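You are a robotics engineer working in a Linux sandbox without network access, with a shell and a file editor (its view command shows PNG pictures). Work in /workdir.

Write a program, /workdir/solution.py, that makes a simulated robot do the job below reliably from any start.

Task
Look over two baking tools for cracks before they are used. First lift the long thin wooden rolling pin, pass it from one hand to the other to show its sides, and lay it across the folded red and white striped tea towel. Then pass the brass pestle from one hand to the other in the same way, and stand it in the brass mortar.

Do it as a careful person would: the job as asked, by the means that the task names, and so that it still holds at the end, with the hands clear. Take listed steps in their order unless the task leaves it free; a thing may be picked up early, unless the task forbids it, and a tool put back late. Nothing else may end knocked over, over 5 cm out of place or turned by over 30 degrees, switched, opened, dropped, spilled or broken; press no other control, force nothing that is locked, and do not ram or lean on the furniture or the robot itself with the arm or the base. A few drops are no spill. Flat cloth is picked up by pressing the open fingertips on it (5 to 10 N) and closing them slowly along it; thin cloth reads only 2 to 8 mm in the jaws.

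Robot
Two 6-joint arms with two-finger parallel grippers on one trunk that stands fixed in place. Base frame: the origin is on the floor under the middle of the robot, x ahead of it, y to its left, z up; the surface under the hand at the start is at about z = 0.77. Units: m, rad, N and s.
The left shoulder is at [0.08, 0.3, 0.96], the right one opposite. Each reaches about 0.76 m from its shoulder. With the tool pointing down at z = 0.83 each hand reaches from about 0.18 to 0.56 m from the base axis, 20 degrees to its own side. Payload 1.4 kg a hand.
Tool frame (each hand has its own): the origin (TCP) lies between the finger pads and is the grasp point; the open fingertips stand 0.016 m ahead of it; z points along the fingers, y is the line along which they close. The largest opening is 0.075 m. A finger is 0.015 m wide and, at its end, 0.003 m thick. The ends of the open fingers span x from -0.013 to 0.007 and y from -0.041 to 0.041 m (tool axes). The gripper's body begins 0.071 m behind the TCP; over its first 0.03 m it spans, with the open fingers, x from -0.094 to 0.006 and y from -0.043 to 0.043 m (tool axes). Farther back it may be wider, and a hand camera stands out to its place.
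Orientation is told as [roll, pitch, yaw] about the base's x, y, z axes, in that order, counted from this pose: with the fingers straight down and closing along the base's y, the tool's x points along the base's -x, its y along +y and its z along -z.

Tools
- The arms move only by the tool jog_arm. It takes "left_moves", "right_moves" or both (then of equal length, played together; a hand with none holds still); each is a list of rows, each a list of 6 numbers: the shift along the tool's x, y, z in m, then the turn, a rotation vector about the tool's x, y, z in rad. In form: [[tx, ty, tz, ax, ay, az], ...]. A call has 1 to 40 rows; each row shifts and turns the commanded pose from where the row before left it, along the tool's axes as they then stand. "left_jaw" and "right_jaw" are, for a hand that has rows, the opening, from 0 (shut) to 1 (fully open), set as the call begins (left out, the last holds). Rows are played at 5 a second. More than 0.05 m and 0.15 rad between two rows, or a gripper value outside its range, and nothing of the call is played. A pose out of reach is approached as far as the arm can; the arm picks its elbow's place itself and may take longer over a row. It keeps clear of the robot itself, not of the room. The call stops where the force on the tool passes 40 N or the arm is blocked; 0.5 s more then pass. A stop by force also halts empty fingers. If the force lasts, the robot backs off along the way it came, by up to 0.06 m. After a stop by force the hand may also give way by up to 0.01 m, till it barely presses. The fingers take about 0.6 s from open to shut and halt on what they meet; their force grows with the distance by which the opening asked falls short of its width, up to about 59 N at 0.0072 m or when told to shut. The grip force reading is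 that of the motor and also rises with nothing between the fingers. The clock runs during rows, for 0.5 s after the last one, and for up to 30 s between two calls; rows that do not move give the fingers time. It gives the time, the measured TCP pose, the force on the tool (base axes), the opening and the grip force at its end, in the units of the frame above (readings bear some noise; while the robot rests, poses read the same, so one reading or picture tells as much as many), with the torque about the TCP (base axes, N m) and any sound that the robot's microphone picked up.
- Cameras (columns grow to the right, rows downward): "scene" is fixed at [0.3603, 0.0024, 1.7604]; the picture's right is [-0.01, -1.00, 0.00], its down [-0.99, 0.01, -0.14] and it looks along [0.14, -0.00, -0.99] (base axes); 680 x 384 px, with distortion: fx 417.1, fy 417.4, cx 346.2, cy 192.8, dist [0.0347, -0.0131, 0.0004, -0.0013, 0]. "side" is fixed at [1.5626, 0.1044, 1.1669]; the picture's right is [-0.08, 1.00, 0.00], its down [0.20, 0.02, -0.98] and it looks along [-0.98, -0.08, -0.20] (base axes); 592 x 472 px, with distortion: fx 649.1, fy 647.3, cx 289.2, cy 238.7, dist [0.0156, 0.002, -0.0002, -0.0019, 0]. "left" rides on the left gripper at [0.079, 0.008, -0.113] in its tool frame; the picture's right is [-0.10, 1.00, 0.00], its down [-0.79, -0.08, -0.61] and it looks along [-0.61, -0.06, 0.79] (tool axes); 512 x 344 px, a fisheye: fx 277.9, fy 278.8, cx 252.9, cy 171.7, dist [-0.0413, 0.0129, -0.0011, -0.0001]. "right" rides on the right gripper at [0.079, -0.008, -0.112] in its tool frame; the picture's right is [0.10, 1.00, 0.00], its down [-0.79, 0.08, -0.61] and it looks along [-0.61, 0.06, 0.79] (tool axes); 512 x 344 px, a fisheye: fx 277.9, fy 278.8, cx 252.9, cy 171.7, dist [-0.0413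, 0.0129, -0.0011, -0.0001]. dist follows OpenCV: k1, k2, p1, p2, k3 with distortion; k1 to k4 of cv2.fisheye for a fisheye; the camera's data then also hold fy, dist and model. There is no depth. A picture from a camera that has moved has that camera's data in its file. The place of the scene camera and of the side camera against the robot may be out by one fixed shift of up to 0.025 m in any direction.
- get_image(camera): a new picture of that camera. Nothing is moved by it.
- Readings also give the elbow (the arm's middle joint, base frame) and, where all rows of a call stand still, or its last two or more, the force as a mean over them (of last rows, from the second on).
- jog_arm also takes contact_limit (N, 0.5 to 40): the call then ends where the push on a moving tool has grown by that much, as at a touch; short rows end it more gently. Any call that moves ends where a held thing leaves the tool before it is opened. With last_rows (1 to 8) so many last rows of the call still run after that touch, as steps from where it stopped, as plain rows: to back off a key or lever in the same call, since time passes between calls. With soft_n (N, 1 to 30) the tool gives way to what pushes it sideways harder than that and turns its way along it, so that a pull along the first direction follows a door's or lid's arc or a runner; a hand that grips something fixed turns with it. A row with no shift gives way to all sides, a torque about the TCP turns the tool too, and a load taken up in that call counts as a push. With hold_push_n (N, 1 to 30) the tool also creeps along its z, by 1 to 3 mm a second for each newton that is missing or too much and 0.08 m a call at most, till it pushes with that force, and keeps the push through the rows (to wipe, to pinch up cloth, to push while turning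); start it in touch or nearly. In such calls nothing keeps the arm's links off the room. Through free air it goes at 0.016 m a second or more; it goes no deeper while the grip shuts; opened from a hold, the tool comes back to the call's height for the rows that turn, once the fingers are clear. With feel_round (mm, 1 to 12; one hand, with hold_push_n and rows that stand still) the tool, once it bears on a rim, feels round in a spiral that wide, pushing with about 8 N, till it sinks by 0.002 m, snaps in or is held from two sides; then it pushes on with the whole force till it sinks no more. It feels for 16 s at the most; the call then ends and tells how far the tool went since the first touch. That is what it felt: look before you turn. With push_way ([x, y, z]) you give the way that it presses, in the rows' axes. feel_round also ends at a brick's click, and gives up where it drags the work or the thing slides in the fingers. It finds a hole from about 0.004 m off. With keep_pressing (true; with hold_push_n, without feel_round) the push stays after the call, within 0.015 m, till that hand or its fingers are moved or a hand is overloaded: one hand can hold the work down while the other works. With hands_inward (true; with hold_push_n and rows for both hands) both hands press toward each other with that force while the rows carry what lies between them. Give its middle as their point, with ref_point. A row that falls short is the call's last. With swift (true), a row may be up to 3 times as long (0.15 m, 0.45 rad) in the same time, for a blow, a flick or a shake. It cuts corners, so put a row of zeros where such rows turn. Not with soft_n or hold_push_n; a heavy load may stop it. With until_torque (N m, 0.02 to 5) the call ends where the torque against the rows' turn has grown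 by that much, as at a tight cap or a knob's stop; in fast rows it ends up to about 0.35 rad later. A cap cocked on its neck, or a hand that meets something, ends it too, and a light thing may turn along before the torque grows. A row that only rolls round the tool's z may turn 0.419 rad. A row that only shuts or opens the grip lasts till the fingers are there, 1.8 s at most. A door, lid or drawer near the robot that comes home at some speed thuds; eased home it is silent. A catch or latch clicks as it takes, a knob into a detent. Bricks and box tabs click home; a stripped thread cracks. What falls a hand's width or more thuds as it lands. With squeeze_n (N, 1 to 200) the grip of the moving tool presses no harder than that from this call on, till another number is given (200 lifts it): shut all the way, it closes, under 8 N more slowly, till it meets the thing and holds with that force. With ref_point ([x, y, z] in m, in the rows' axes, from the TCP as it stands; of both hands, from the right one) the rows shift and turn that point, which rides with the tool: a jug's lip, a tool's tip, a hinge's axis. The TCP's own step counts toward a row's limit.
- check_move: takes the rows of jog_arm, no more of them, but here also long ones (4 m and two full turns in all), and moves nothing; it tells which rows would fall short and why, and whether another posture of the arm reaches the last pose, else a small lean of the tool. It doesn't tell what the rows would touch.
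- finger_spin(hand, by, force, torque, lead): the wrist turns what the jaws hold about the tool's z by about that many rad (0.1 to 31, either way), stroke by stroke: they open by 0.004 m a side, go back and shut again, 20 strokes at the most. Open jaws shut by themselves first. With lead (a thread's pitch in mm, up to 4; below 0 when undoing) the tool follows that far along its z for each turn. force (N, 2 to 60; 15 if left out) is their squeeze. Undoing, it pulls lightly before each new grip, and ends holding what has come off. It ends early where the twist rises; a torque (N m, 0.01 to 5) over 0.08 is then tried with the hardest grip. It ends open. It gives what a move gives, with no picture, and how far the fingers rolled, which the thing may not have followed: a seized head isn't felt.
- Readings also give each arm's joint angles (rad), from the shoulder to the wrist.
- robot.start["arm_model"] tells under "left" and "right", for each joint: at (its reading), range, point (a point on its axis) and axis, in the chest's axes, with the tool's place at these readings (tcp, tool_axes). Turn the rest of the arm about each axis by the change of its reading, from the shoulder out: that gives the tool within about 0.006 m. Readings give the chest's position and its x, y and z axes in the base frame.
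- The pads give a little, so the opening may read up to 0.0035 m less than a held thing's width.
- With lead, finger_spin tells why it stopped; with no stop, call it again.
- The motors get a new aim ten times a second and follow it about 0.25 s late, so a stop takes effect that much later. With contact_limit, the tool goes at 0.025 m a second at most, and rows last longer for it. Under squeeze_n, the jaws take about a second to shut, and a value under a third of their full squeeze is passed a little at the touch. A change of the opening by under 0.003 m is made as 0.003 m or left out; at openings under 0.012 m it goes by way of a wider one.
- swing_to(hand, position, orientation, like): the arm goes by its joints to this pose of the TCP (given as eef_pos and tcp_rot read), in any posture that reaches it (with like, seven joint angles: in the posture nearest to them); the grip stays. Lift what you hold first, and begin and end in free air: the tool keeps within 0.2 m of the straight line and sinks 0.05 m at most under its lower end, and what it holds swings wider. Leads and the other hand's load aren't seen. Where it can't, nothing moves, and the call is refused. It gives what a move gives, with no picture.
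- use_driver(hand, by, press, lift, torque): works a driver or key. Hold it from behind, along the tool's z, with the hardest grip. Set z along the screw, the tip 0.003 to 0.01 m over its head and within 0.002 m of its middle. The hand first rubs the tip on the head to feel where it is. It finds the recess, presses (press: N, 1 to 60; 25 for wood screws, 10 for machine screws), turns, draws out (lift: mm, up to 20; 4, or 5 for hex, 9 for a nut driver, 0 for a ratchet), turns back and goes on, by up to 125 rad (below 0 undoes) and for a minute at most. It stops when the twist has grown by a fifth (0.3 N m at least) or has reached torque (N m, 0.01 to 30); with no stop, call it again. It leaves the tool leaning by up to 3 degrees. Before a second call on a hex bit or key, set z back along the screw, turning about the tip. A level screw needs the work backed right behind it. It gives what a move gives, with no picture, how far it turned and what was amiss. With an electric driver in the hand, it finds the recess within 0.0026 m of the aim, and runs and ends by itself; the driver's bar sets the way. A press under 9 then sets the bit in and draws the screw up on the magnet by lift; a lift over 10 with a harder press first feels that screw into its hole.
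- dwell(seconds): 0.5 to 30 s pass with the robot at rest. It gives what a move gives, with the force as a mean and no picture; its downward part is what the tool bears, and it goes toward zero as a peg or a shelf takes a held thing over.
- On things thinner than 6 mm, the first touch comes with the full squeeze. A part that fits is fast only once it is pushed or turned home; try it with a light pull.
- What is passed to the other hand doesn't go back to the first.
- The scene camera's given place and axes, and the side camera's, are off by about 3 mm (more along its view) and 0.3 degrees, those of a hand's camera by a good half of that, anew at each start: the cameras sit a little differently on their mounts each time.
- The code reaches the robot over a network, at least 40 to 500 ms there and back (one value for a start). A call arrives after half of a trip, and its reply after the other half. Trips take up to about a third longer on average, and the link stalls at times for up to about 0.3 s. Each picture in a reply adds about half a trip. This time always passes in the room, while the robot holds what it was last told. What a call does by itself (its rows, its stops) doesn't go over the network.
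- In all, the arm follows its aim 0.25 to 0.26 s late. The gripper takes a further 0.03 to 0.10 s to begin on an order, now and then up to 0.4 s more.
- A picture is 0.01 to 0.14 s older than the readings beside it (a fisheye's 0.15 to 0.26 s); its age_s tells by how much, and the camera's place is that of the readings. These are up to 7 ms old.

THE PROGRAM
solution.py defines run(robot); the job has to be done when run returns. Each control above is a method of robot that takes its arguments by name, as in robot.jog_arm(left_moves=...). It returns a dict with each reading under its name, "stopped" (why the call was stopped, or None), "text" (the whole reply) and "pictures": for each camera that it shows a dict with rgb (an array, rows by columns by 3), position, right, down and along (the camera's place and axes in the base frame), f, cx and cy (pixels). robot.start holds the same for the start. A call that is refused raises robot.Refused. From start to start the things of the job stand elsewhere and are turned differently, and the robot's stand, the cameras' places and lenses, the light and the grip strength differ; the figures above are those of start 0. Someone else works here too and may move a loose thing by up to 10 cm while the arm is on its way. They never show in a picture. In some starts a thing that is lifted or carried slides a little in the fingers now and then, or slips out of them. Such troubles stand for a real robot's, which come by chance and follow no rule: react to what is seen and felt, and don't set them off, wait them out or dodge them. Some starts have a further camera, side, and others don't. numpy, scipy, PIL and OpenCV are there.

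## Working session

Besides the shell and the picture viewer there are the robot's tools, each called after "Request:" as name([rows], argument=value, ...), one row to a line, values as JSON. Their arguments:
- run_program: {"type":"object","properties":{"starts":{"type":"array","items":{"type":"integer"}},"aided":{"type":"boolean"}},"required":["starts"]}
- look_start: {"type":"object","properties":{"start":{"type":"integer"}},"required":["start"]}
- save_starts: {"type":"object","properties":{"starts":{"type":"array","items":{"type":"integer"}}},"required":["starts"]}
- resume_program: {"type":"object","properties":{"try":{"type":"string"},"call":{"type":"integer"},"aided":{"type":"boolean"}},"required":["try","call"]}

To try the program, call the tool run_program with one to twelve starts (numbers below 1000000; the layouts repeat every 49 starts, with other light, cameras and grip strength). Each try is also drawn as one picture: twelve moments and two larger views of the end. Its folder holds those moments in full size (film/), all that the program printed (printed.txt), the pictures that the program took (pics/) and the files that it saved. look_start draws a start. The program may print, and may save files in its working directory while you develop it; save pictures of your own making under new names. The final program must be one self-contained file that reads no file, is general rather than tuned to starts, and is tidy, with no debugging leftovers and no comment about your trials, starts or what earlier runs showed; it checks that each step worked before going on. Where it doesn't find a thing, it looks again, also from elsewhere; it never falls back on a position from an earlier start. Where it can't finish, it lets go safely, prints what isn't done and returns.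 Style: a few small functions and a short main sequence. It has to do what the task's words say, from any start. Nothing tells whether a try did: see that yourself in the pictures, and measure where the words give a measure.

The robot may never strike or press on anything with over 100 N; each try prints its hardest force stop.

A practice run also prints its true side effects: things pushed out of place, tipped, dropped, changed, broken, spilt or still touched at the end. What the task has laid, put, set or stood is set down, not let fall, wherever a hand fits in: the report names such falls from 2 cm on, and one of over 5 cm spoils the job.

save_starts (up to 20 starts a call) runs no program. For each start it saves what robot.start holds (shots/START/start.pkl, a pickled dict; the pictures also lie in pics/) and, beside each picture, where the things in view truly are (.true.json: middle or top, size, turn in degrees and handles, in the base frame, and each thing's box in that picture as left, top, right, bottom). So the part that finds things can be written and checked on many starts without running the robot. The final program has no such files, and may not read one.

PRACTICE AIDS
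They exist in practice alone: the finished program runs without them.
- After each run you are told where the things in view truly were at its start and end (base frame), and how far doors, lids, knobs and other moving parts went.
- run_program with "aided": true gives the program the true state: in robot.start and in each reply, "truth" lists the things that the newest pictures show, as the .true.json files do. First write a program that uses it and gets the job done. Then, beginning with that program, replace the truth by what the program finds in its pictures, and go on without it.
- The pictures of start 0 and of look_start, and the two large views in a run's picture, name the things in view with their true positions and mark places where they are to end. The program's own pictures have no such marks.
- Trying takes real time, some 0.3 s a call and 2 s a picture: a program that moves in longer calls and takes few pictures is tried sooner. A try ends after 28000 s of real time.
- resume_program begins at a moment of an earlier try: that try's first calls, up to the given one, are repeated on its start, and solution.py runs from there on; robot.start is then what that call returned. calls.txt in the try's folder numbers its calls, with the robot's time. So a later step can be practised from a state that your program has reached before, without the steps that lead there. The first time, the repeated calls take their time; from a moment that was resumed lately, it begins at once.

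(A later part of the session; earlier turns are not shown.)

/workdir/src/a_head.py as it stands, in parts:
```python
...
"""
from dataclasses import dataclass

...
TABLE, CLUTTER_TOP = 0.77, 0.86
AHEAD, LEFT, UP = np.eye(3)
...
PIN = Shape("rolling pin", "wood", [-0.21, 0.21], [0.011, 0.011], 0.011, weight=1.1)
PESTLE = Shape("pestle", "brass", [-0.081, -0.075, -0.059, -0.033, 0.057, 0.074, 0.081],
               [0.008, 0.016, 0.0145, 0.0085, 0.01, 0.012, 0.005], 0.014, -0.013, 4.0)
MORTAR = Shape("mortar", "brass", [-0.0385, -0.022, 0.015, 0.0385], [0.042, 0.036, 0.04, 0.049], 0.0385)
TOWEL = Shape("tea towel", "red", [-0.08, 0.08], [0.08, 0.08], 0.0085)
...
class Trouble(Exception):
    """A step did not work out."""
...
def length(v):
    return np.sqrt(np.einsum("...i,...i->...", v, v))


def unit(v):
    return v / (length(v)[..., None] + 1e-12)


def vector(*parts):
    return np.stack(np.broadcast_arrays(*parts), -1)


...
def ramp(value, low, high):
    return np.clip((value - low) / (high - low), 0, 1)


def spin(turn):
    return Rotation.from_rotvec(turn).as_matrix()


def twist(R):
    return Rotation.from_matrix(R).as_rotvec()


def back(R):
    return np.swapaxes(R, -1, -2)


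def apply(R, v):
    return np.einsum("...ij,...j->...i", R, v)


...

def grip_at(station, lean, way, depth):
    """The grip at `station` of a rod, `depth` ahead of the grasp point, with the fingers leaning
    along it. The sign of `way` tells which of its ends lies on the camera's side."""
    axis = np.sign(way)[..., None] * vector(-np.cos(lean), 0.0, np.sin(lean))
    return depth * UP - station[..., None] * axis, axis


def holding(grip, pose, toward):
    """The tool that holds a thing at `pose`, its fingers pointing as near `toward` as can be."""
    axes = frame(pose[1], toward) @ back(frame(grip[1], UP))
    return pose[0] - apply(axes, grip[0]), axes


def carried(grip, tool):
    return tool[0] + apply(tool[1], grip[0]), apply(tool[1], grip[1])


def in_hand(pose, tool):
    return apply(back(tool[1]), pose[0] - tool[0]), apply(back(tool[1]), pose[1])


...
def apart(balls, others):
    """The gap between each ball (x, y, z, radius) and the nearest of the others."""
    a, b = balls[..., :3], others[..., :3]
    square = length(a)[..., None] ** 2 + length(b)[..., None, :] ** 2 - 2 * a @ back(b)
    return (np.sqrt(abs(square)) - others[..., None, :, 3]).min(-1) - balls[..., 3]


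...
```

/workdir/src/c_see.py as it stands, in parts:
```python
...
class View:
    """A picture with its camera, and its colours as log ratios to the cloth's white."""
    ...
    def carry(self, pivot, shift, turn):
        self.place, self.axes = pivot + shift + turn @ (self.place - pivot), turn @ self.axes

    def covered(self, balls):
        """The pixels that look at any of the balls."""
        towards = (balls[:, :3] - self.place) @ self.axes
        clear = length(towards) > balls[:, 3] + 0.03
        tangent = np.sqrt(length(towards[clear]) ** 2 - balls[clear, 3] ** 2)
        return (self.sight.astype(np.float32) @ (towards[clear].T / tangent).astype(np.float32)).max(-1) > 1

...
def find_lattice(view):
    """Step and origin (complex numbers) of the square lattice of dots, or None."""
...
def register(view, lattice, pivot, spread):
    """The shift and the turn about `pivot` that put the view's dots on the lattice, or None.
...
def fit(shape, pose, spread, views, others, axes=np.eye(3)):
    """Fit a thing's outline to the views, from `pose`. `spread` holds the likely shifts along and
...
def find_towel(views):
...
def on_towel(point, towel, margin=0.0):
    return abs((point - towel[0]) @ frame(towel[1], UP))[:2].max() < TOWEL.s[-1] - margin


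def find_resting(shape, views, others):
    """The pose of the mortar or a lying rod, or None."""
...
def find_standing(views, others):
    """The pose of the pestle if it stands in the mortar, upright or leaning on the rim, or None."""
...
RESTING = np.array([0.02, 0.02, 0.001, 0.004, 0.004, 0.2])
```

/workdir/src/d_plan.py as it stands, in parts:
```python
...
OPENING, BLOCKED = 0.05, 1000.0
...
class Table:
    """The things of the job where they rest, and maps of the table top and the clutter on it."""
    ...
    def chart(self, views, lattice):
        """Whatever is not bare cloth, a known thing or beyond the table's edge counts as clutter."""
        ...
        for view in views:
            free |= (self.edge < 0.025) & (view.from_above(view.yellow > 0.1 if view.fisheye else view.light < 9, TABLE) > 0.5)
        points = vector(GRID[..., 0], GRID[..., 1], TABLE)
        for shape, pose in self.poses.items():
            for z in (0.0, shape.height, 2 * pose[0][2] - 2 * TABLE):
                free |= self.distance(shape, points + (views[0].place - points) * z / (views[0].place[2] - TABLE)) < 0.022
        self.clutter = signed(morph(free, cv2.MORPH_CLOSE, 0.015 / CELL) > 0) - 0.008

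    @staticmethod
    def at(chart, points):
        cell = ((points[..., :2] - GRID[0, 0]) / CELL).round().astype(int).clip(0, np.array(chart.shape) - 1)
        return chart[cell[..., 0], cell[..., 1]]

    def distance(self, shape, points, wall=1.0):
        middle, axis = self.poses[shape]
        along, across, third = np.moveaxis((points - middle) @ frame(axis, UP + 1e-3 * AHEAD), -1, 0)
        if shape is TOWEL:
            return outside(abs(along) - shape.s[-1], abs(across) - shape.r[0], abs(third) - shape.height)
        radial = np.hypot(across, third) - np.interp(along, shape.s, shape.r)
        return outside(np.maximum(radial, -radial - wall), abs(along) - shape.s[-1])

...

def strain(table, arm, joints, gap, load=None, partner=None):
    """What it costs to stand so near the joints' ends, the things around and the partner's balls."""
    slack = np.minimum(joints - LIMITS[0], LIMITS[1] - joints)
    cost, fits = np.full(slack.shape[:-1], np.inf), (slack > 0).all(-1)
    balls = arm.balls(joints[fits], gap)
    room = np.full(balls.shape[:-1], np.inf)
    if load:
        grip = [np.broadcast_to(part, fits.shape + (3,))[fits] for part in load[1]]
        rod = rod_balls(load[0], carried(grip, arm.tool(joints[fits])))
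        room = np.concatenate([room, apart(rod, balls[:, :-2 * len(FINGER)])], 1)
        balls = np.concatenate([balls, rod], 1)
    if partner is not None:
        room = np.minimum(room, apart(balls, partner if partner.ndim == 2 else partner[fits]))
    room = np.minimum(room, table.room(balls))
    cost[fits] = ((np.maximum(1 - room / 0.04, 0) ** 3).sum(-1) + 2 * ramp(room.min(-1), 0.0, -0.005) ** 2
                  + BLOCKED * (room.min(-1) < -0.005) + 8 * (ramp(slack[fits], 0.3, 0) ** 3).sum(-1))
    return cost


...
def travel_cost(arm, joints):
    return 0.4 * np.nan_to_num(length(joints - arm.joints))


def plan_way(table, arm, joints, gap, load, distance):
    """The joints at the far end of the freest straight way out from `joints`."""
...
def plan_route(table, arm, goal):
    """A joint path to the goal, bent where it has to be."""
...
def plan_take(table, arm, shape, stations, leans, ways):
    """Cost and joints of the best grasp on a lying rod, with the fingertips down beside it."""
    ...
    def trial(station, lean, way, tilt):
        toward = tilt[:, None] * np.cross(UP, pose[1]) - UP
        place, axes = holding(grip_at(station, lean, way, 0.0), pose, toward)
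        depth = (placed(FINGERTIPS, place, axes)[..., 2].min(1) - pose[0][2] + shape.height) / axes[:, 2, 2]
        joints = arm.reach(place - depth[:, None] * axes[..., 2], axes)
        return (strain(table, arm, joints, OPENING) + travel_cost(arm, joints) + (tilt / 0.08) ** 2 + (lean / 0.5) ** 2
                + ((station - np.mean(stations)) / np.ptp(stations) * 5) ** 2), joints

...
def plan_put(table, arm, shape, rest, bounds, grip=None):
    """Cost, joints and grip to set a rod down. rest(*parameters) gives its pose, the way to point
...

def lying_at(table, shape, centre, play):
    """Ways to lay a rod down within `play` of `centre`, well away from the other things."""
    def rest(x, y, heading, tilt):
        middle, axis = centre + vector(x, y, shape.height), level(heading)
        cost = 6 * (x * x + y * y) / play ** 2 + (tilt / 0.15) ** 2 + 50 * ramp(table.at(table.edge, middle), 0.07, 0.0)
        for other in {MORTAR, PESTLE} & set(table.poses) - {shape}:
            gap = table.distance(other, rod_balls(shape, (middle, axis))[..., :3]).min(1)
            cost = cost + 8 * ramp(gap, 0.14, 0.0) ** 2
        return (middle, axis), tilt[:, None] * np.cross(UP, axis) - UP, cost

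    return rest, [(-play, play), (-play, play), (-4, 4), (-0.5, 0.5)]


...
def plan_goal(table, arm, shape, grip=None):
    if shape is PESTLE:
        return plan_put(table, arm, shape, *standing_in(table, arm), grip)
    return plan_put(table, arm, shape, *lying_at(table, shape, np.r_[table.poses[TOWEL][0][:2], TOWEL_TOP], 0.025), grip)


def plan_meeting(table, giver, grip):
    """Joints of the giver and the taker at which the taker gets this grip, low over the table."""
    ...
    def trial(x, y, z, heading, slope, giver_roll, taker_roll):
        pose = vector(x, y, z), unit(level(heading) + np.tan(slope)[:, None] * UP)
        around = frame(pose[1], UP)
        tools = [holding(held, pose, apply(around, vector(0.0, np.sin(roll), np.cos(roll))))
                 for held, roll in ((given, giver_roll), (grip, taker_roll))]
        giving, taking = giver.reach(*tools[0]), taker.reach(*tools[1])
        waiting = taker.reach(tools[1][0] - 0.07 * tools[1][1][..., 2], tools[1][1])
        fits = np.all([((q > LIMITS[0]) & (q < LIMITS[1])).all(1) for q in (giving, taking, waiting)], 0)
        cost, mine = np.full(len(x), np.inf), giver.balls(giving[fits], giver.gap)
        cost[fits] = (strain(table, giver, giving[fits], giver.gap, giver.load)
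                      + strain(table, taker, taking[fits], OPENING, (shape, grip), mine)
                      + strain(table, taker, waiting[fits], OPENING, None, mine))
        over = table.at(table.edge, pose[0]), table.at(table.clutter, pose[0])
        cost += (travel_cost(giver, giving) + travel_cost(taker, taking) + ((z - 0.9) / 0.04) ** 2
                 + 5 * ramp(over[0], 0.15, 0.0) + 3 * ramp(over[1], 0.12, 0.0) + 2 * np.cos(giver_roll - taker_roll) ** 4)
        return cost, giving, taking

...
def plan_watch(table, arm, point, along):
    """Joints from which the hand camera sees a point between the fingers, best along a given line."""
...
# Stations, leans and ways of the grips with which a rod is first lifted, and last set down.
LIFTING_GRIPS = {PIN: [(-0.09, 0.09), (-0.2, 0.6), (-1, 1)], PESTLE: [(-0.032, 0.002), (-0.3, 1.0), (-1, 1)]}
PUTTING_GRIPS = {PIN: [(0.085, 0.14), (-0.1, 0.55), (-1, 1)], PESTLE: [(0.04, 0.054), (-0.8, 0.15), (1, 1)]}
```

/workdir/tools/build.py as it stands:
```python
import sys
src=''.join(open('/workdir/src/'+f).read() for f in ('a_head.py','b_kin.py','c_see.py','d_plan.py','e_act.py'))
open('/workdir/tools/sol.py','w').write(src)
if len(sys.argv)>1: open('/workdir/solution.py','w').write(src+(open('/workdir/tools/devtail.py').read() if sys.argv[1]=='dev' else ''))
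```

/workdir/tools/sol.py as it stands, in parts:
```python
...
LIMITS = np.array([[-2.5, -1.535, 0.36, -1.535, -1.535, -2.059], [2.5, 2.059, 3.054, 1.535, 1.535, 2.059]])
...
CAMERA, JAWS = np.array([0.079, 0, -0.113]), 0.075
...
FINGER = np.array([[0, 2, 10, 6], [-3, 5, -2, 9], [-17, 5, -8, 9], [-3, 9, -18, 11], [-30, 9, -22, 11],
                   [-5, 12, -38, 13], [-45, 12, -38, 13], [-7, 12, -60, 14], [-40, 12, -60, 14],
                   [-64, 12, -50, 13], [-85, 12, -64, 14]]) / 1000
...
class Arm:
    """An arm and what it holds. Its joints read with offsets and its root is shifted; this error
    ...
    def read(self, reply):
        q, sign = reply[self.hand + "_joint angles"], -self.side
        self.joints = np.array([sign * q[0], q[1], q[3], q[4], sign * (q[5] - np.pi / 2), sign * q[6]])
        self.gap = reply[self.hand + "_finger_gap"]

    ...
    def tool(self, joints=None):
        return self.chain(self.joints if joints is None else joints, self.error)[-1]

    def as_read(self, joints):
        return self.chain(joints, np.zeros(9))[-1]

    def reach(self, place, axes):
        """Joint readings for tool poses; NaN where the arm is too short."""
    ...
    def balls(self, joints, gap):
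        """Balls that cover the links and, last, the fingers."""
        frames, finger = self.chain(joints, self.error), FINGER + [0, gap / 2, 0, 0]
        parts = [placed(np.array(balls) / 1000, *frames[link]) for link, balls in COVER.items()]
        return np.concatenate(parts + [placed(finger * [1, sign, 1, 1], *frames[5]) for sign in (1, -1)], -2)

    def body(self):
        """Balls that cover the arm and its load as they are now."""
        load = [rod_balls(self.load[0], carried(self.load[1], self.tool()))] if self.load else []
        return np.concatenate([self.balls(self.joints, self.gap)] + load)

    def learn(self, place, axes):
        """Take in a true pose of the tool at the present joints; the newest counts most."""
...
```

```bash
cd /workdir && python - <<'EOF'
import re
p='src/d_plan.py'; s=open(p).read()
s=s.replace('''    balls = arm.balls(joints[fits], gap)
    room = np.full(balls.shape[:-1], np.inf)
''','''    balls = arm.balls(joints[fits], gap)
    room, links = np.full(balls.shape[:-1], np.inf), balls.shape[1] - 2 * len(FINGER)
''')
s=s.replace("apart(rod, balls[:, :-2 * len(FINGER)])","apart(rod, balls[:, :links])")
s=s.replace('''    cost[fits] = ((np.maximum(1 - room / 0.04, 0) ** 3).sum(-1) + 2 * ramp(room.min(-1), 0.0, -0.005) ** 2
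                  + BLOCKED * (room.min(-1) < -0.005) + 8 * (ramp(slack[fits], 0.3, 0) ** 3).sum(-1))
''','''    cost[fits] = ((np.maximum(1 - room / 0.04, 0) ** 3).sum(1) + 12 * ramp(room[:, :links].min(1), 0.025, -0.005) ** 2
                  + 2 * ramp(room.min(1), 0.0, -0.005) ** 2 + BLOCKED * (room.min(1) < -0.005)
                  + 8 * (ramp(slack[fits], 0.3, 0) ** 3).sum(1))
''')
s=s.replace('''        place, axes = holding(grip_at(station, lean, way, 0.0), pose, toward)
''','''        place, axes = holding(grip_at(station, lean, way), pose, toward)
''').replace("grip_at(station, lean, way, 0.0)","grip_at(station, lean, way)")
s=s.replace('''        over = table.at(table.edge, pose[0]), table.at(table.clutter, pose[0])
        cost += (travel_cost(giver, giving) + travel_cost(taker, taking) + ((z - 0.9) / 0.04) ** 2
                 + 5 * ramp(over[0], 0.15, 0.0) + 3 * ramp(over[1], 0.12, 0.0) + 2 * np.cos(giver_roll - taker_roll) ** 4)
''','''        cost += (travel_cost(giver, giving) + travel_cost(taker, taking) + ((z - 0.9) / 0.04) ** 2
                 + table.hazard(pose[0]) + 2 * np.cos(giver_roll - taker_roll) ** 4)
''')
s=s.replace('''

def strain(''','''
    def hazard(self, points):
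        """How bad a place it is to hold something over: near the edge, or near other things."""
        below = points * [1, 1, 0] + TABLE * UP
        gaps = [self.at(self.clutter, below)] + [self.distance(shape, below) for shape in self.poses if shape is not TOWEL]
        return 5 * ramp(self.at(self.edge, below), 0.15, 0.0) + sum(3 * ramp(gap, 0.12, 0.0) ** 2 for gap in gaps)


def strain(''',1)
s=s.replace("PESTLE: [(-0.032, 0.002), (-0.3, 1.0), (-1, 1)]","PESTLE: [(-0.044, 0.012), (-0.3, 1.0), (-1, 1)]")
s=s.replace('''        cost = 6 * (x * x + y * y) / play ** 2 + (tilt / 0.15) ** 2 + 50 * ramp(table.at(table.edge, middle), 0.07, 0.0)
''','''        cost = 6 * (x * x + y * y) / play ** 2 + (tilt / 0.15) ** 2 + 50 * ramp(table.at(table.edge, middle), 0.07, 0.0)
        if shape is PESTLE:
            cost = cost - 5 * (axis * unit(middle - arm.root)).sum(1)
''').replace("def lying_at(table, shape, centre, play):","def lying_at(table, arm, shape, centre, play):").replace("lying_at(table, shape, np","lying_at(table, arm, shape, np")
s=s.replace('''    """Ways to lay a rod down within `play` of `centre`, well away from the other things."""''','''    """Ways to lay a rod down within `play` of `centre`, well away from the other things; the
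    pestle with its head to the arm, as it has to lie to be taken for standing up."""''')
open(p,'w').write(s)
p='src/a_head.py'; s=open(p).read()
s=s.replace('''def grip_at(station, lean, way, depth):
    """The grip at `station` of a rod, `depth` ahead of the grasp point, with the fingers leaning
    along it. The sign of `way` tells which of its ends lies on the camera's side."""
    axis = np.sign(way)[..., None] * vector(-np.cos(lean), 0.0, np.sin(lean))
    return depth * UP - station[..., None] * axis, axis
''','''def grip_at(station, lean, way):
    """The grip at `station` of a rod, with the fingers leaning along it. The sign of `way` tells
    which of its ends lies on the camera's side."""
    axis = np.copysign(1, way)[..., None] * vector(-np.cos(lean), 0.0, np.sin(lean))
    return -station[..., None] * axis, axis
''')
open(p,'w').write(s)
p='src/c_see.py'; s=open(p).read()
s=s.replace(".astype(np.float32)).max(-1) > 1",".astype(np.float32) > 1).any(-1)")
open(p,'w').write(s)
EOF
cat > src/e_act.py <<'EOF'
# ---------------------------------------------------------------- moving and looking

PARKED = np.array([0.495, -0.179, 2.024, 1.057, 0.368, 0.973])
GIVE = np.array([0.0, 0.0125, 0.0125, 0.04, 0.04, 0.04])
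FRICTION = np.array([0.004, 0.006, 0.008, 0.004, 0.004, 0.004])


def resample(path, marks, count):
    return vector(*[np.interp(np.linspace(0, marks[-1], count), marks, column) for column in path.T])


class Work:
    """The robot, with what is known of its arms and the table."""

    def __init__(self, robot):
        self.robot, self.table, self.receivers = robot, Table(), {}
        self.arms = left, right = Arm("left", robot.start), Arm("right", robot.start)
        left.other, right.other = right, left
        self.lattice = find_lattice(View(robot.start["pictures"]["scene"]))
        for arm in self.arms:
            self.view(arm.hand, robot.start)

    def holder(self):
        return next((arm for arm in self.arms if arm.load), None)

    def call(self, **arguments):
        """Jog the arms, and see that they were not stopped and still hold their load."""
        try:
            reply = self.robot.jog_arm(**arguments)
        except self.robot.Refused as refusal:
            raise Trouble(refusal)
        for arm in self.arms:
            arm.read(reply)
            if arm.hand + "_moves" in arguments and (reply["stopped"] or "as far as the arm can" in reply["text"]):
                arm.aim = arm.joints
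        for arm in self.arms:
            if arm.load and (arm.gap < 0.008 or f"({arm.hand} hand): the held thing left" in reply["text"]):
                shape, arm.load = arm.load[0], None
                raise Trouble(f"the {shape.name} slipped out of the {arm.hand} hand")
        if reply["stopped"]:
            raise Trouble(reply["stopped"])

    def jog(self, arm, aims, speed=1.0, gap=None):
        """Play a path of commanded joints."""
        aims = np.vstack([arm.aim, np.clip(aims, LIMITS[0] + 0.005, LIMITS[1] - 0.005)])
        aims = resample(aims, np.arange(len(aims)), 20 * len(aims))
        places, axes = arm.as_read(aims)
        effort = np.r_[0, np.maximum(length(np.diff(places, axis=0)) / 0.04, length(twist(back(axes[:-1]) @ axes[1:])) / 0.12)]
        places, axes = arm.as_read(resample(aims, effort.cumsum(), int(effort.sum() / speed) + 2))
        rows = np.c_[apply(back(axes[:-1]), np.diff(places, axis=0)), twist(back(axes[:-1]) @ axes[1:])].tolist() + [[0.0] * 6]
        arm.aim, jaw = aims[-1], {} if gap is None else {arm.hand + "_jaw": gap / JAWS}
        for first in range(0, len(rows), 40):
            self.call(**{arm.hand + "_moves": rows[first:first + 40]}, **jaw)

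    def follow(self, arm, path, speed=1.0, gap=None):
        """Follow a joint path, aiming ahead by the joints' friction and the sag under the load."""
        lead = FRICTION * np.tanh(np.gradient(path, axis=0) * len(path) / 0.03)
        if arm.load:
            shape, grip = arm.load
            middle, axis = carried(grip, arm.tool(path[:, None] + 1e-3 * np.r_[np.zeros((1, 6)), np.eye(6)]))
            height = (middle + shape.balance * axis)[..., 2]
            lead += GIVE * shape.weight * (height[:, 1:] - height[:, :1]) / 1e-3
        self.jog(arm, (path + lead)[1:], speed * (0.75 if arm.load else 1), gap)

    def travel(self, arm, goal, gap=None):
        if abs(goal - arm.joints).max() > 0.03 or gap:
            self.follow(arm, plan_route(self.table, arm, goal), gap=gap)

    def park(self, arm):
        self.travel(arm, PARKED * [arm.side, 1, 1, 1, arm.side, arm.side], JAWS)

    def slide(self, arm, goal, tolerance=0.004, speed=0.5):
        """Take the tool straight to where the joints `goal` have it, and make up what it lags."""
        (start, begin), (end, finish) = arm.tool(), arm.tool(goal)
        t = np.linspace(0, 1, 9)[:, None]
        path = arm.reach(start + t * (end - start), spin(t * twist(finish @ begin.T)) @ begin)
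        self.follow(arm, np.where(np.isfinite(path), path, arm.joints + t * (goal - arm.joints)), speed)
        for _ in range(3):
            place, axes = arm.tool()
            if length(place - end) < tolerance and length(twist(axes @ finish.T)) < 6 * tolerance:
                break
            self.jog(arm, [arm.aim + goal - arm.joints], speed)

    def jaws(self, arm, gap):
        self.call(**{arm.hand + "_moves": [[0.0] * 6] * 5, arm.hand + "_jaw": gap / JAWS})

    def withdraw(self, arm, distance=0.09):
        self.slide(arm, plan_way(self.table, arm, arm.joints, arm.gap, arm.load, distance), 0.015)

    def view(self, camera, reply=None):
        """A picture from its true place, with the arms masked; a hand's also corrects its arm."""
        view = View((reply or self.robot.get_image(camera=camera))["pictures"][camera])
        for arm in self.arms:
            if arm.hand == camera:
                (read, read_axes), (place, axes) = arm.as_read(arm.joints), arm.tool()
                view.carry(read, place - read, axes @ read_axes.T)
                fix = self.lattice and register(view, self.lattice, place, max(0.06 / (1 + len(arm.fixes)), 0.015))
                if fix:
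                    view.carry(place, *fix)
                    arm.learn(place + fix[0], fix[1] @ axes)
        view.hidden |= view.covered(np.vstack([arm.balls(arm.joints, arm.gap) for arm in self.arms]) + [0, 0, 0, 0.003])
        return view

    def look(self, *arms):
        return [self.view(camera) for camera in [arm.hand for arm in arms] + ["scene"]][::-1]

    def find(self, views, shapes):
        """Find these things anew; returns those that are not to be seen."""
        poses = self.table.poses
        for shape in shapes:
            poses.pop(shape, None)
        for shape in shapes:
            pose = find_towel(views) if shape is TOWEL else find_resting(shape, views, poses)
            if shape is PESTLE and MORTAR in poses and pose is None:
                pose = find_standing(views, poses)
            if pose is not None:
                poses[shape] = pose
        return [shape for shape in shapes if shape not in poses]

    def survey(self):
        """Park the empty hands and find all that is not held, if need be from further places."""
        free, held = [arm for arm in self.arms if not arm.load], [arm.load[0] for arm in self.arms if arm.load]
        for arm in self.arms:
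            if strain(self.table, arm, arm.joints[None], arm.gap, arm.load, arm.other.body())[0] > 3:
                self.withdraw(arm, 0.07)
        for arm in free:
            self.park(arm)
        self.lattice = self.lattice or find_lattice(self.view("scene"))
        if not self.lattice:
            raise Trouble("the tablecloth is not to be seen")
        views = self.look(*self.arms)
        missing = self.find(views, [shape for shape in (TOWEL, MORTAR, PIN, PESTLE) if shape not in held])
        if not held:
            self.table.chart(views, self.lattice)
        for ahead, aside in ((0.65, 0.05), (0.45, 0.0), (0.6, 0.3)):
            for arm in free:
                if missing:
                    self.travel(arm, plan_watch(self.table, arm, np.array([ahead, aside * arm.side, TABLE]), AHEAD))
                    missing = self.find(self.look(arm), missing)
                    self.park(arm)
        if missing:
            raise Trouble(f"the {missing[0].name} is not to be seen")


# ---------------------------------------------------------------- the steps

def check_grip(work, arm, views):
    """See how the rod really lies in the fingers."""
    (shape, grip), tool = arm.load, arm.tool()
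    pose, match = fit(shape, carried(grip, tool), [0.015, 0.002, 0.015, 0.02, 0.15, 0.02], views, work.table.poses, tool[1])
    if match > 0.6:
        arm.load = shape, in_hand(pose, tool)


def check_place(work, shape, views):
    """Find a resting thing again; returns how far it is from where it was."""
    poses, before = work.table.poses, work.table.poses[shape]
    pose, match = (None, 0) if shape is TOWEL else fit(shape, before, RESTING, views, poses)
    if match > 0.7 and length(pose[0] - before[0]) < 0.015:
        poses[shape] = pose
    elif work.find(views, [shape]):
        raise Trouble(f"the {shape.name} is no longer to be seen")
    return length(poses[shape][0] - before[0])


def approach(work, arm, plan, look):
    """Wait short of the planned joints and look, until the plan holds; returns its joints."""
    moved = np.inf
    for _ in range(5):
        cost, goal = plan()[:2]
        if cost > BLOCKED:
            raise Trouble(f"the place is out of the {arm.hand} hand's reach")
        short = plan_way(work.table, arm, goal, arm.gap if arm.load else OPENING, arm.load, 0.09)
        if moved < 0.015 and abs(short - arm.joints).max() < 0.35:
            work.slide(arm, short, 0.008)
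            return goal
        work.travel(arm, short, None if arm.load else OPENING)
        moved = look()
    raise Trouble("the things keep moving")


def clasp(work, arm, shape, pose):
    work.jaws(arm, 0.0)
    if not 0.012 < arm.gap < 0.034:
        work.jaws(arm, OPENING)
        raise Trouble(f"the {arm.hand} hand missed the {shape.name}")
    middle, axis = in_hand(pose, arm.tool())
    arm.load = shape, (middle * [1, 0, 1], unit(axis * [1, 0, 1]))


def choose_grasp(work, shape):
    """The arm and the grips for lifting a rod. One that has been passed stays with its receiver."""
    table, receiver = work.table, work.receivers.get(shape)
    for grips in ([PUTTING_GRIPS[shape]] if shape is PESTLE else []) + [LIFTING_GRIPS[shape]]:
        if receiver and plan_take(table, receiver, shape, *grips)[0] < BLOCKED:
            return receiver, grips
    work.receivers.pop(shape, None)
    rest = table.without(shape)
    return min(work.arms, key=lambda arm: plan_take(table, arm, shape, *grips)[0] + plan_goal(rest, arm.other, shape)[0]), grips


def lift(work, shape):
    arm, grips = choose_grasp(work, shape)
    goal = approach(work, arm, lambda: plan_take(work.table, arm, shape, *grips),
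                    lambda: check_place(work, shape, work.look(arm)))
    work.slide(arm, goal, 0.0025)
    clasp(work, arm, shape, work.table.poses[shape])
    del work.table.poses[shape]
    work.withdraw(arm, 0.11)


def hand_over(work, giver):
    table, taker, (shape, (middle, axis)) = work.table, giver.other, giver.load
    if shape is PIN and middle @ axis < 0:
        giver.load = shape, (middle, -axis)
    grip = plan_goal(table, taker, shape)[2]
    giving, taking = plan_meeting(table, giver, grip)
    work.travel(giver, giving)

    def short_by(distance):
        place, axes = holding(grip, carried(giver.load[1], giver.tool()), taker.tool(taking)[1][:, 2])
        joints = taker.reach(place - distance * axes[:, 2], axes)
        if strain(table, taker, joints[None], OPENING, None, giver.body())[0] > BLOCKED:
            raise Trouble(f"the {taker.hand} hand cannot get at the {shape.name}")
        return joints

    work.travel(taker, short_by(0.07), OPENING)
    check_grip(work, giver, work.look(giver, taker))
    work.slide(taker, short_by(0.06), 0.006)
    work.slide(taker, short_by(0.0), 0.003)
    clasp(work, taker, shape, carried(giver.load[1], giver.tool()))
    giver.load, work.receivers[shape] = None, taker
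    work.jaws(giver, OPENING)
    work.withdraw(giver, 0.08)
    work.park(giver)


def touch_down(work, arm, goal):
    """Lower the load until it stays behind the command."""
    place, axes = arm.tool(goal)
    above = arm.reach(place + 0.012 * UP, axes)
    work.slide(arm, np.where(np.isfinite(above), above, goal), 0.003)
    lag = 0.0
    for _ in range(8):
        place, axes = arm.tool()
        work.jog(arm, [arm.aim + np.nan_to_num(arm.reach(place - 0.006 * UP, axes) - arm.joints)], 0.1)
        lag += arm.tool()[0][2] - place[2] + 0.006
        if lag > 0.008 and place[2] < arm.tool(goal)[0][2] + 0.008:
            return


def release(work, arm):
    shape, grip = arm.load
    work.table.poses[shape], arm.load = carried(grip, arm.tool()), None
    work.jaws(arm, OPENING)
    work.withdraw(arm)


def lay_aside(work, arm):
    """Lay the load on a free part of the table."""
    (shape, grip), table = arm.load, work.table
    centre = np.array([0.5, 0.1 * arm.side, TABLE])
    plan = plan_put(table, arm, shape, *lying_at(table, arm, shape, centre, 0.25), grip)
    touch_down(work, arm, approach(work, arm, lambda: plan, lambda: 0.0))
    release(work, arm)


def put(work, arm):
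    shape, table, watcher = arm.load[0], work.table, arm.other
    target = TOWEL if shape is PIN else MORTAR

    def look():
        point = (table.poses[target][0] + carried(arm.load[1], arm.tool())[0]) / 2
        work.travel(watcher, plan_watch(table, watcher, point, arm.tool()[1][:, 1]), JAWS)
        views = work.look(arm, watcher)
        check_grip(work, arm, views)
        return check_place(work, target, views)

    if plan_goal(table, arm, shape, arm.load[1])[0] > BLOCKED:
        return lay_aside(work, arm)
    touch_down(work, arm, approach(work, arm, lambda: plan_goal(table, arm, shape, arm.load[1]), look))
    if check_place(work, target, work.look(arm, watcher)) > (0.03 if shape is PIN else 0.015):
        raise Trouble(f"the {target.name} has moved")
    release(work, arm)


def undone(work):
    """The tools that have not yet been passed and put in their places."""
    poses = work.table.poses
    placed = {PIN: PIN in poses and TOWEL in poses and on_towel(poses[PIN][0], poses[TOWEL], 0.035),
              PESTLE: PESTLE in poses and poses[PESTLE][1][2] > 0.6}
    return [shape for shape in placed if not (placed[shape] and shape in work.receivers)]


def attempt(step, *arguments):
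    try:
        return step(*arguments)
    except Trouble as trouble:
        print("Trouble:", trouble)


def advance(work):
    """Look round and take the next tool as far as it will go; returns whether all is done."""
    work.survey()
    if not work.holder():
        if not undone(work):
            return True
        lift(work, undone(work)[0])
    if work.holder() is not work.receivers.get(work.holder().load[0]):
        hand_over(work, work.holder())
    put(work, work.holder())


def run(robot):
    work = Work(robot)
    if any(attempt(advance, work) for _ in range(12)):
        return
    if work.holder():
        attempt(lay_aside, work, work.holder())
    attempt(work.survey)
    for shape in undone(work):
        print(f"Not done: the {shape.name} has not been passed over and put in its place.")
EOF
python - <<'EOF'
p='/workdir/src/d_plan.py'; s=open(p).read()
s=s.replace('''    @staticmethod
    def at(''','''    def without(self, shape):
        rest = copy(self)
        rest.poses = {other: pose for other, pose in self.poses.items() if other is not shape}
        return rest

    @staticmethod
    def at(''')
open(p,'w').write(s)
p='/workdir/src/a_head.py'; s=open(p).read()
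s=s.replace("from dataclasses import","from copy import copy\nfrom dataclasses import")
open(p,'w').write(s)
EOF
cat > tools/devtail.py <<'EOF'


# ================================================================ development only
import pickle as _pk, time as _tm, traceback as _tb
np.set_printoptions(precision=1, suppress=True, linewidth=200)
_N = {PIN: 'thin rolling pin', PESTLE: 'brass pestle', MORTAR: 'brass mortar', TOWEL: 'folded tea towel'}
_S = dict(log=[], n=0, truth={}, ref=None, t=0.0, work=None, out=[])


def _say(*a):
    _S['out'].append(f"[{_S['n']:3d} {_S['t']:5.1f}] " + ' '.join(str(x) for x in a))


class _Proxy:
    def __init__(s, robot):
        s.robot, s.start, s.Refused = robot, robot.start, robot.Refused
        s.note(robot.start)
        _S['log'].append(dict(kind='start', reply=robot.start))

    def note(s, r):
        _S['t'] = r.get('time', 0)
        t = r.get('truth') or []
        for x in (t['things'] if isinstance(t, dict) else t):
            _S['truth'][x['name']] = x

    def jog_arm(s, **k):
        r = s.robot.jog_arm(**k); _S['n'] += 1; s.note(r); w = _S['work']
        _S['log'].append(dict(kind='jog', n=_S['n'], args=k, reply={a: b for a, b in r.items() if a != 'pictures'},
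                              aim=[a.aim.copy() for a in w.arms], err=[a.error.copy() for a in w.arms],
                              load=[a.load and (a.load[0].name, a.load[1]) for a in w.arms]))
        if r['stopped'] or 'as far' in r['text'] or 'sound' in r['text'].lower() or 'thud' in r['text']:
            _say('!!', r['text'].split('time:')[0][:300].replace('\n', ' '), r.get('sound'))
        return r

    def get_image(s, **k):
        r = s.robot.get_image(**k); _S['n'] += 1; s.note(r); w = _S['work']
        _S['log'].append(dict(kind='pic', n=_S['n'], args=k, reply=r, err=[a.error.copy() for a in w.arms],
                              joints=[a.joints.copy() for a in w.arms], gap=[a.gap for a in w.arms],
                              load=[a.load and (a.load[0].name, a.load[1]) for a in w.arms],
                              poses={a.name: b for a, b in w.table.poses.items()}))
        return r


def _cmp(shape, pose):
    t = _S['truth'].get(_N[shape])
    o = f"{shape.name[:3]}{(pose[0] * 1000).round().astype(int)}"
    if shape is not MORTAR:
        o += f"h{np.degrees(np.arctan2(pose[1][1], pose[1][0])):.0f} s{np.degrees(np.arcsin(pose[1][2].clip(-1, 1))):.1f}"
    if t is None:
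        return o
    if _S['ref'] is None and shape is MORTAR:
        _S['ref'] = (pose[0] - t['centre']) * [1, 1, 0]
    return o + f" err{(pose[0] - t['centre'] - (0 if _S['ref'] is None else _S['ref'])) * 1000} tilt{t['tilt']}"


def _wrap(owner, name, after):
    f = getattr(owner, name) if owner else globals()[name]

    def g(*a, **k):
        r = f(*a, **k); o = after(r, *a, **k)
        if o: _say(name, o)
        return r
    setattr(owner, name, g) if owner else globals().__setitem__(name, g)


def _grip(g):
    m, a = g; c = m - (m @ a) * a
    return f"st{-(m @ a) * 1000:.0f} ln{np.degrees(np.arctan2(a[2] * -np.sign(a[0]), abs(a[0]))):.1f} w{-np.sign(a[0]):.0f} off{c * 1000}"


def _held(r, w, arm, *a):
    return f"{arm.hand} gap{arm.gap * 1000:.1f} {_grip(arm.load[1])} " + _cmp(arm.load[0], carried(arm.load[1], arm.tool())) if arm.load else None


def _force(arm):
    return np.array([x for x in _S['log'] if x['kind'] == 'jog'][-1]['reply'][arm.hand + '_force'])


_wrap(Work, 'find', lambda r, w, v, shapes: ' | '.join(_cmp(s, w.table.poses[s]) if s in w.table.poses else 'NO ' + s.name for s in sorted(shapes, key=lambda s: s is not MORTAR)))
_wrap(None, 'register', lambda r, *a: 'none' if r is None else f"{r[0] * 1000}{np.degrees(twist(r[1]))}")
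_wrap(None, 'check_grip', _held)
_wrap(None, 'clasp', _held)
_wrap(None, 'fit', lambda r, shape, pose, spread, views, *a: f"{shape.name[:3]} m{r[1]:.2f}" if r[1] < 0.8 and shape is not PESTLE or len(a) > 1 else None)
_wrap(None, 'check_place', lambda r, w, shape, v: f"{r * 1000:.1f} " + _cmp(shape, w.table.poses[shape]))
_wrap(Work, 'slide', lambda r, w, arm, goal, *a: f"{arm.hand} miss{(arm.tool()[0] - arm.tool(goal)[0]) * 1000}{np.degrees(twist(arm.tool()[1] @ arm.tool(goal)[1].T))} F{_force(arm)}")
_wrap(None, 'touch_down', lambda r, w, arm, goal: f"miss{(arm.tool()[0] - arm.tool(goal)[0]) * 1000} F{_force(arm)} " + _held(r, w, arm))
_wrap(None, 'plan_route', lambda r, t, arm, goal: f"{arm.hand} to{(arm.tool(goal)[0] * 1000).round()} worst{strain(t, arm, r[1:-1], arm.gap, arm.load, arm.other.body()).max():.1f}")
_wrap(None, 'plan_take', lambda r, t, arm, shape, *a: f"{arm.hand} {r[0]:.1f}")
_wrap(None, 'plan_goal', lambda r, t, arm, shape, *a: f"{arm.hand} {r[0]:.1f} {_grip(r[2])}")
_init, _print = Work.__init__, print


def _work_init(w, robot):
    _S['work'] = w; _init(w, robot)


def print(*a):
    _say(*a); _print(f"[{_S['n']}]", *a)


Work.__init__, _run = _work_init, run


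def run(robot):
    t0 = _tm.process_time()
    try:
        _run(_Proxy(robot))
    except Exception:
        print(_tb.format_exc())
    finally:
        _print('calls', _S['n'], 'time', _S['t'], 'cpu', round(_tm.process_time() - t0))
        open('dev.txt', 'w').write('\n'.join(_S['out']) + '\n')
        _pk.dump(_S['log'], open('log.pkl', 'wb'))
EOF
python tools/build.py dev && python -c "import solution" && df -h /workdir | tail -1
```

```text
/dev/vda        252G  2.3G   79G   3% /
```

Request:
run_program(starts=[0], aided=true)

```text
start 0: the program ran to its end; ended at 199 s after 94 calls; force stops 0; side effects: none; picture: runs/009_start0/film.png
truly, at the start (base frame, m): thin rolling pin middle [0.467, 0.111, 0.781], turned 54.0 degrees; folded tea towel middle [0.456, -0.158, 0.778], turned -127.0 degrees; brass pestle middle [0.7, 0.134, 0.784], turned 45.0 degrees; brass mortar middle [0.677, -0.008, 0.808], turned -122.0 degrees; side stand middle [4.015, 1.639, 0.36], turned -45.0 degrees; paste bowl middle [0.566, -0.424, 0.795], turned 45.0 degrees; sponge middle [0.269, -0.481, 0.786]; red pepper middle [0.403, -0.536, 0.789], turned 50.0 degrees; red pepper middle [0.437, -0.57, 0.789], turned 47.0 degrees; red pepper middle [0.349, -0.59, 0.789], turned 44.0 degrees; enamel tray middle [0.41, -0.597, 0.78], turned 45.0 degrees; red pepper middle [0.47, -0.604, 0.789], turned 47.0 degrees; bean pot middle [0.721, -0.325, 0.8], turned 45.0 degrees; red pepper middle [0.385, -0.622, 0.789], turned 44.0 degrees; red pepper middle [0.419, -0.656, 0.789], turned 39.0 degrees; tea spoon middle [0.735, -0.467, 0.772], turned 45.0 degrees
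truly, at the end (base frame, m): thin rolling pin middle [0.465, -0.153, 0.797], turned 141.0 degrees; folded tea towel middle [0.456, -0.158, 0.778], turned -127.0 degrees; brass pestle middle [0.678, -0.01, 0.865], turned -46.0 degrees; brass mortar middle [0.677, -0.008, 0.808], turned -122.0 degrees; side stand middle [4.015, 1.639, 0.36], turned -45.0 degrees; sponge middle [0.269, -0.481, 0.786]; red pepper middle [0.403, -0.536, 0.789], turned 50.0 degrees; red pepper middle [0.349, -0.59, 0.789], turned 44.0 degrees; red pepper middle [0.437, -0.57, 0.789], turned 47.0 degrees; enamel tray middle [0.41, -0.597, 0.78], turned 45.0 degrees; red pepper middle [0.385, -0.622, 0.789], turned 44.0 degrees; paste bowl middle [0.566, -0.424, 0.795], turned 45.0 degrees; red pepper middle [0.47, -0.604, 0.789], turned 47.0 degrees; red pepper middle [0.419, -0.656, 0.789], turned 39.0 degrees
calls 94 time 0 cpu 53
```

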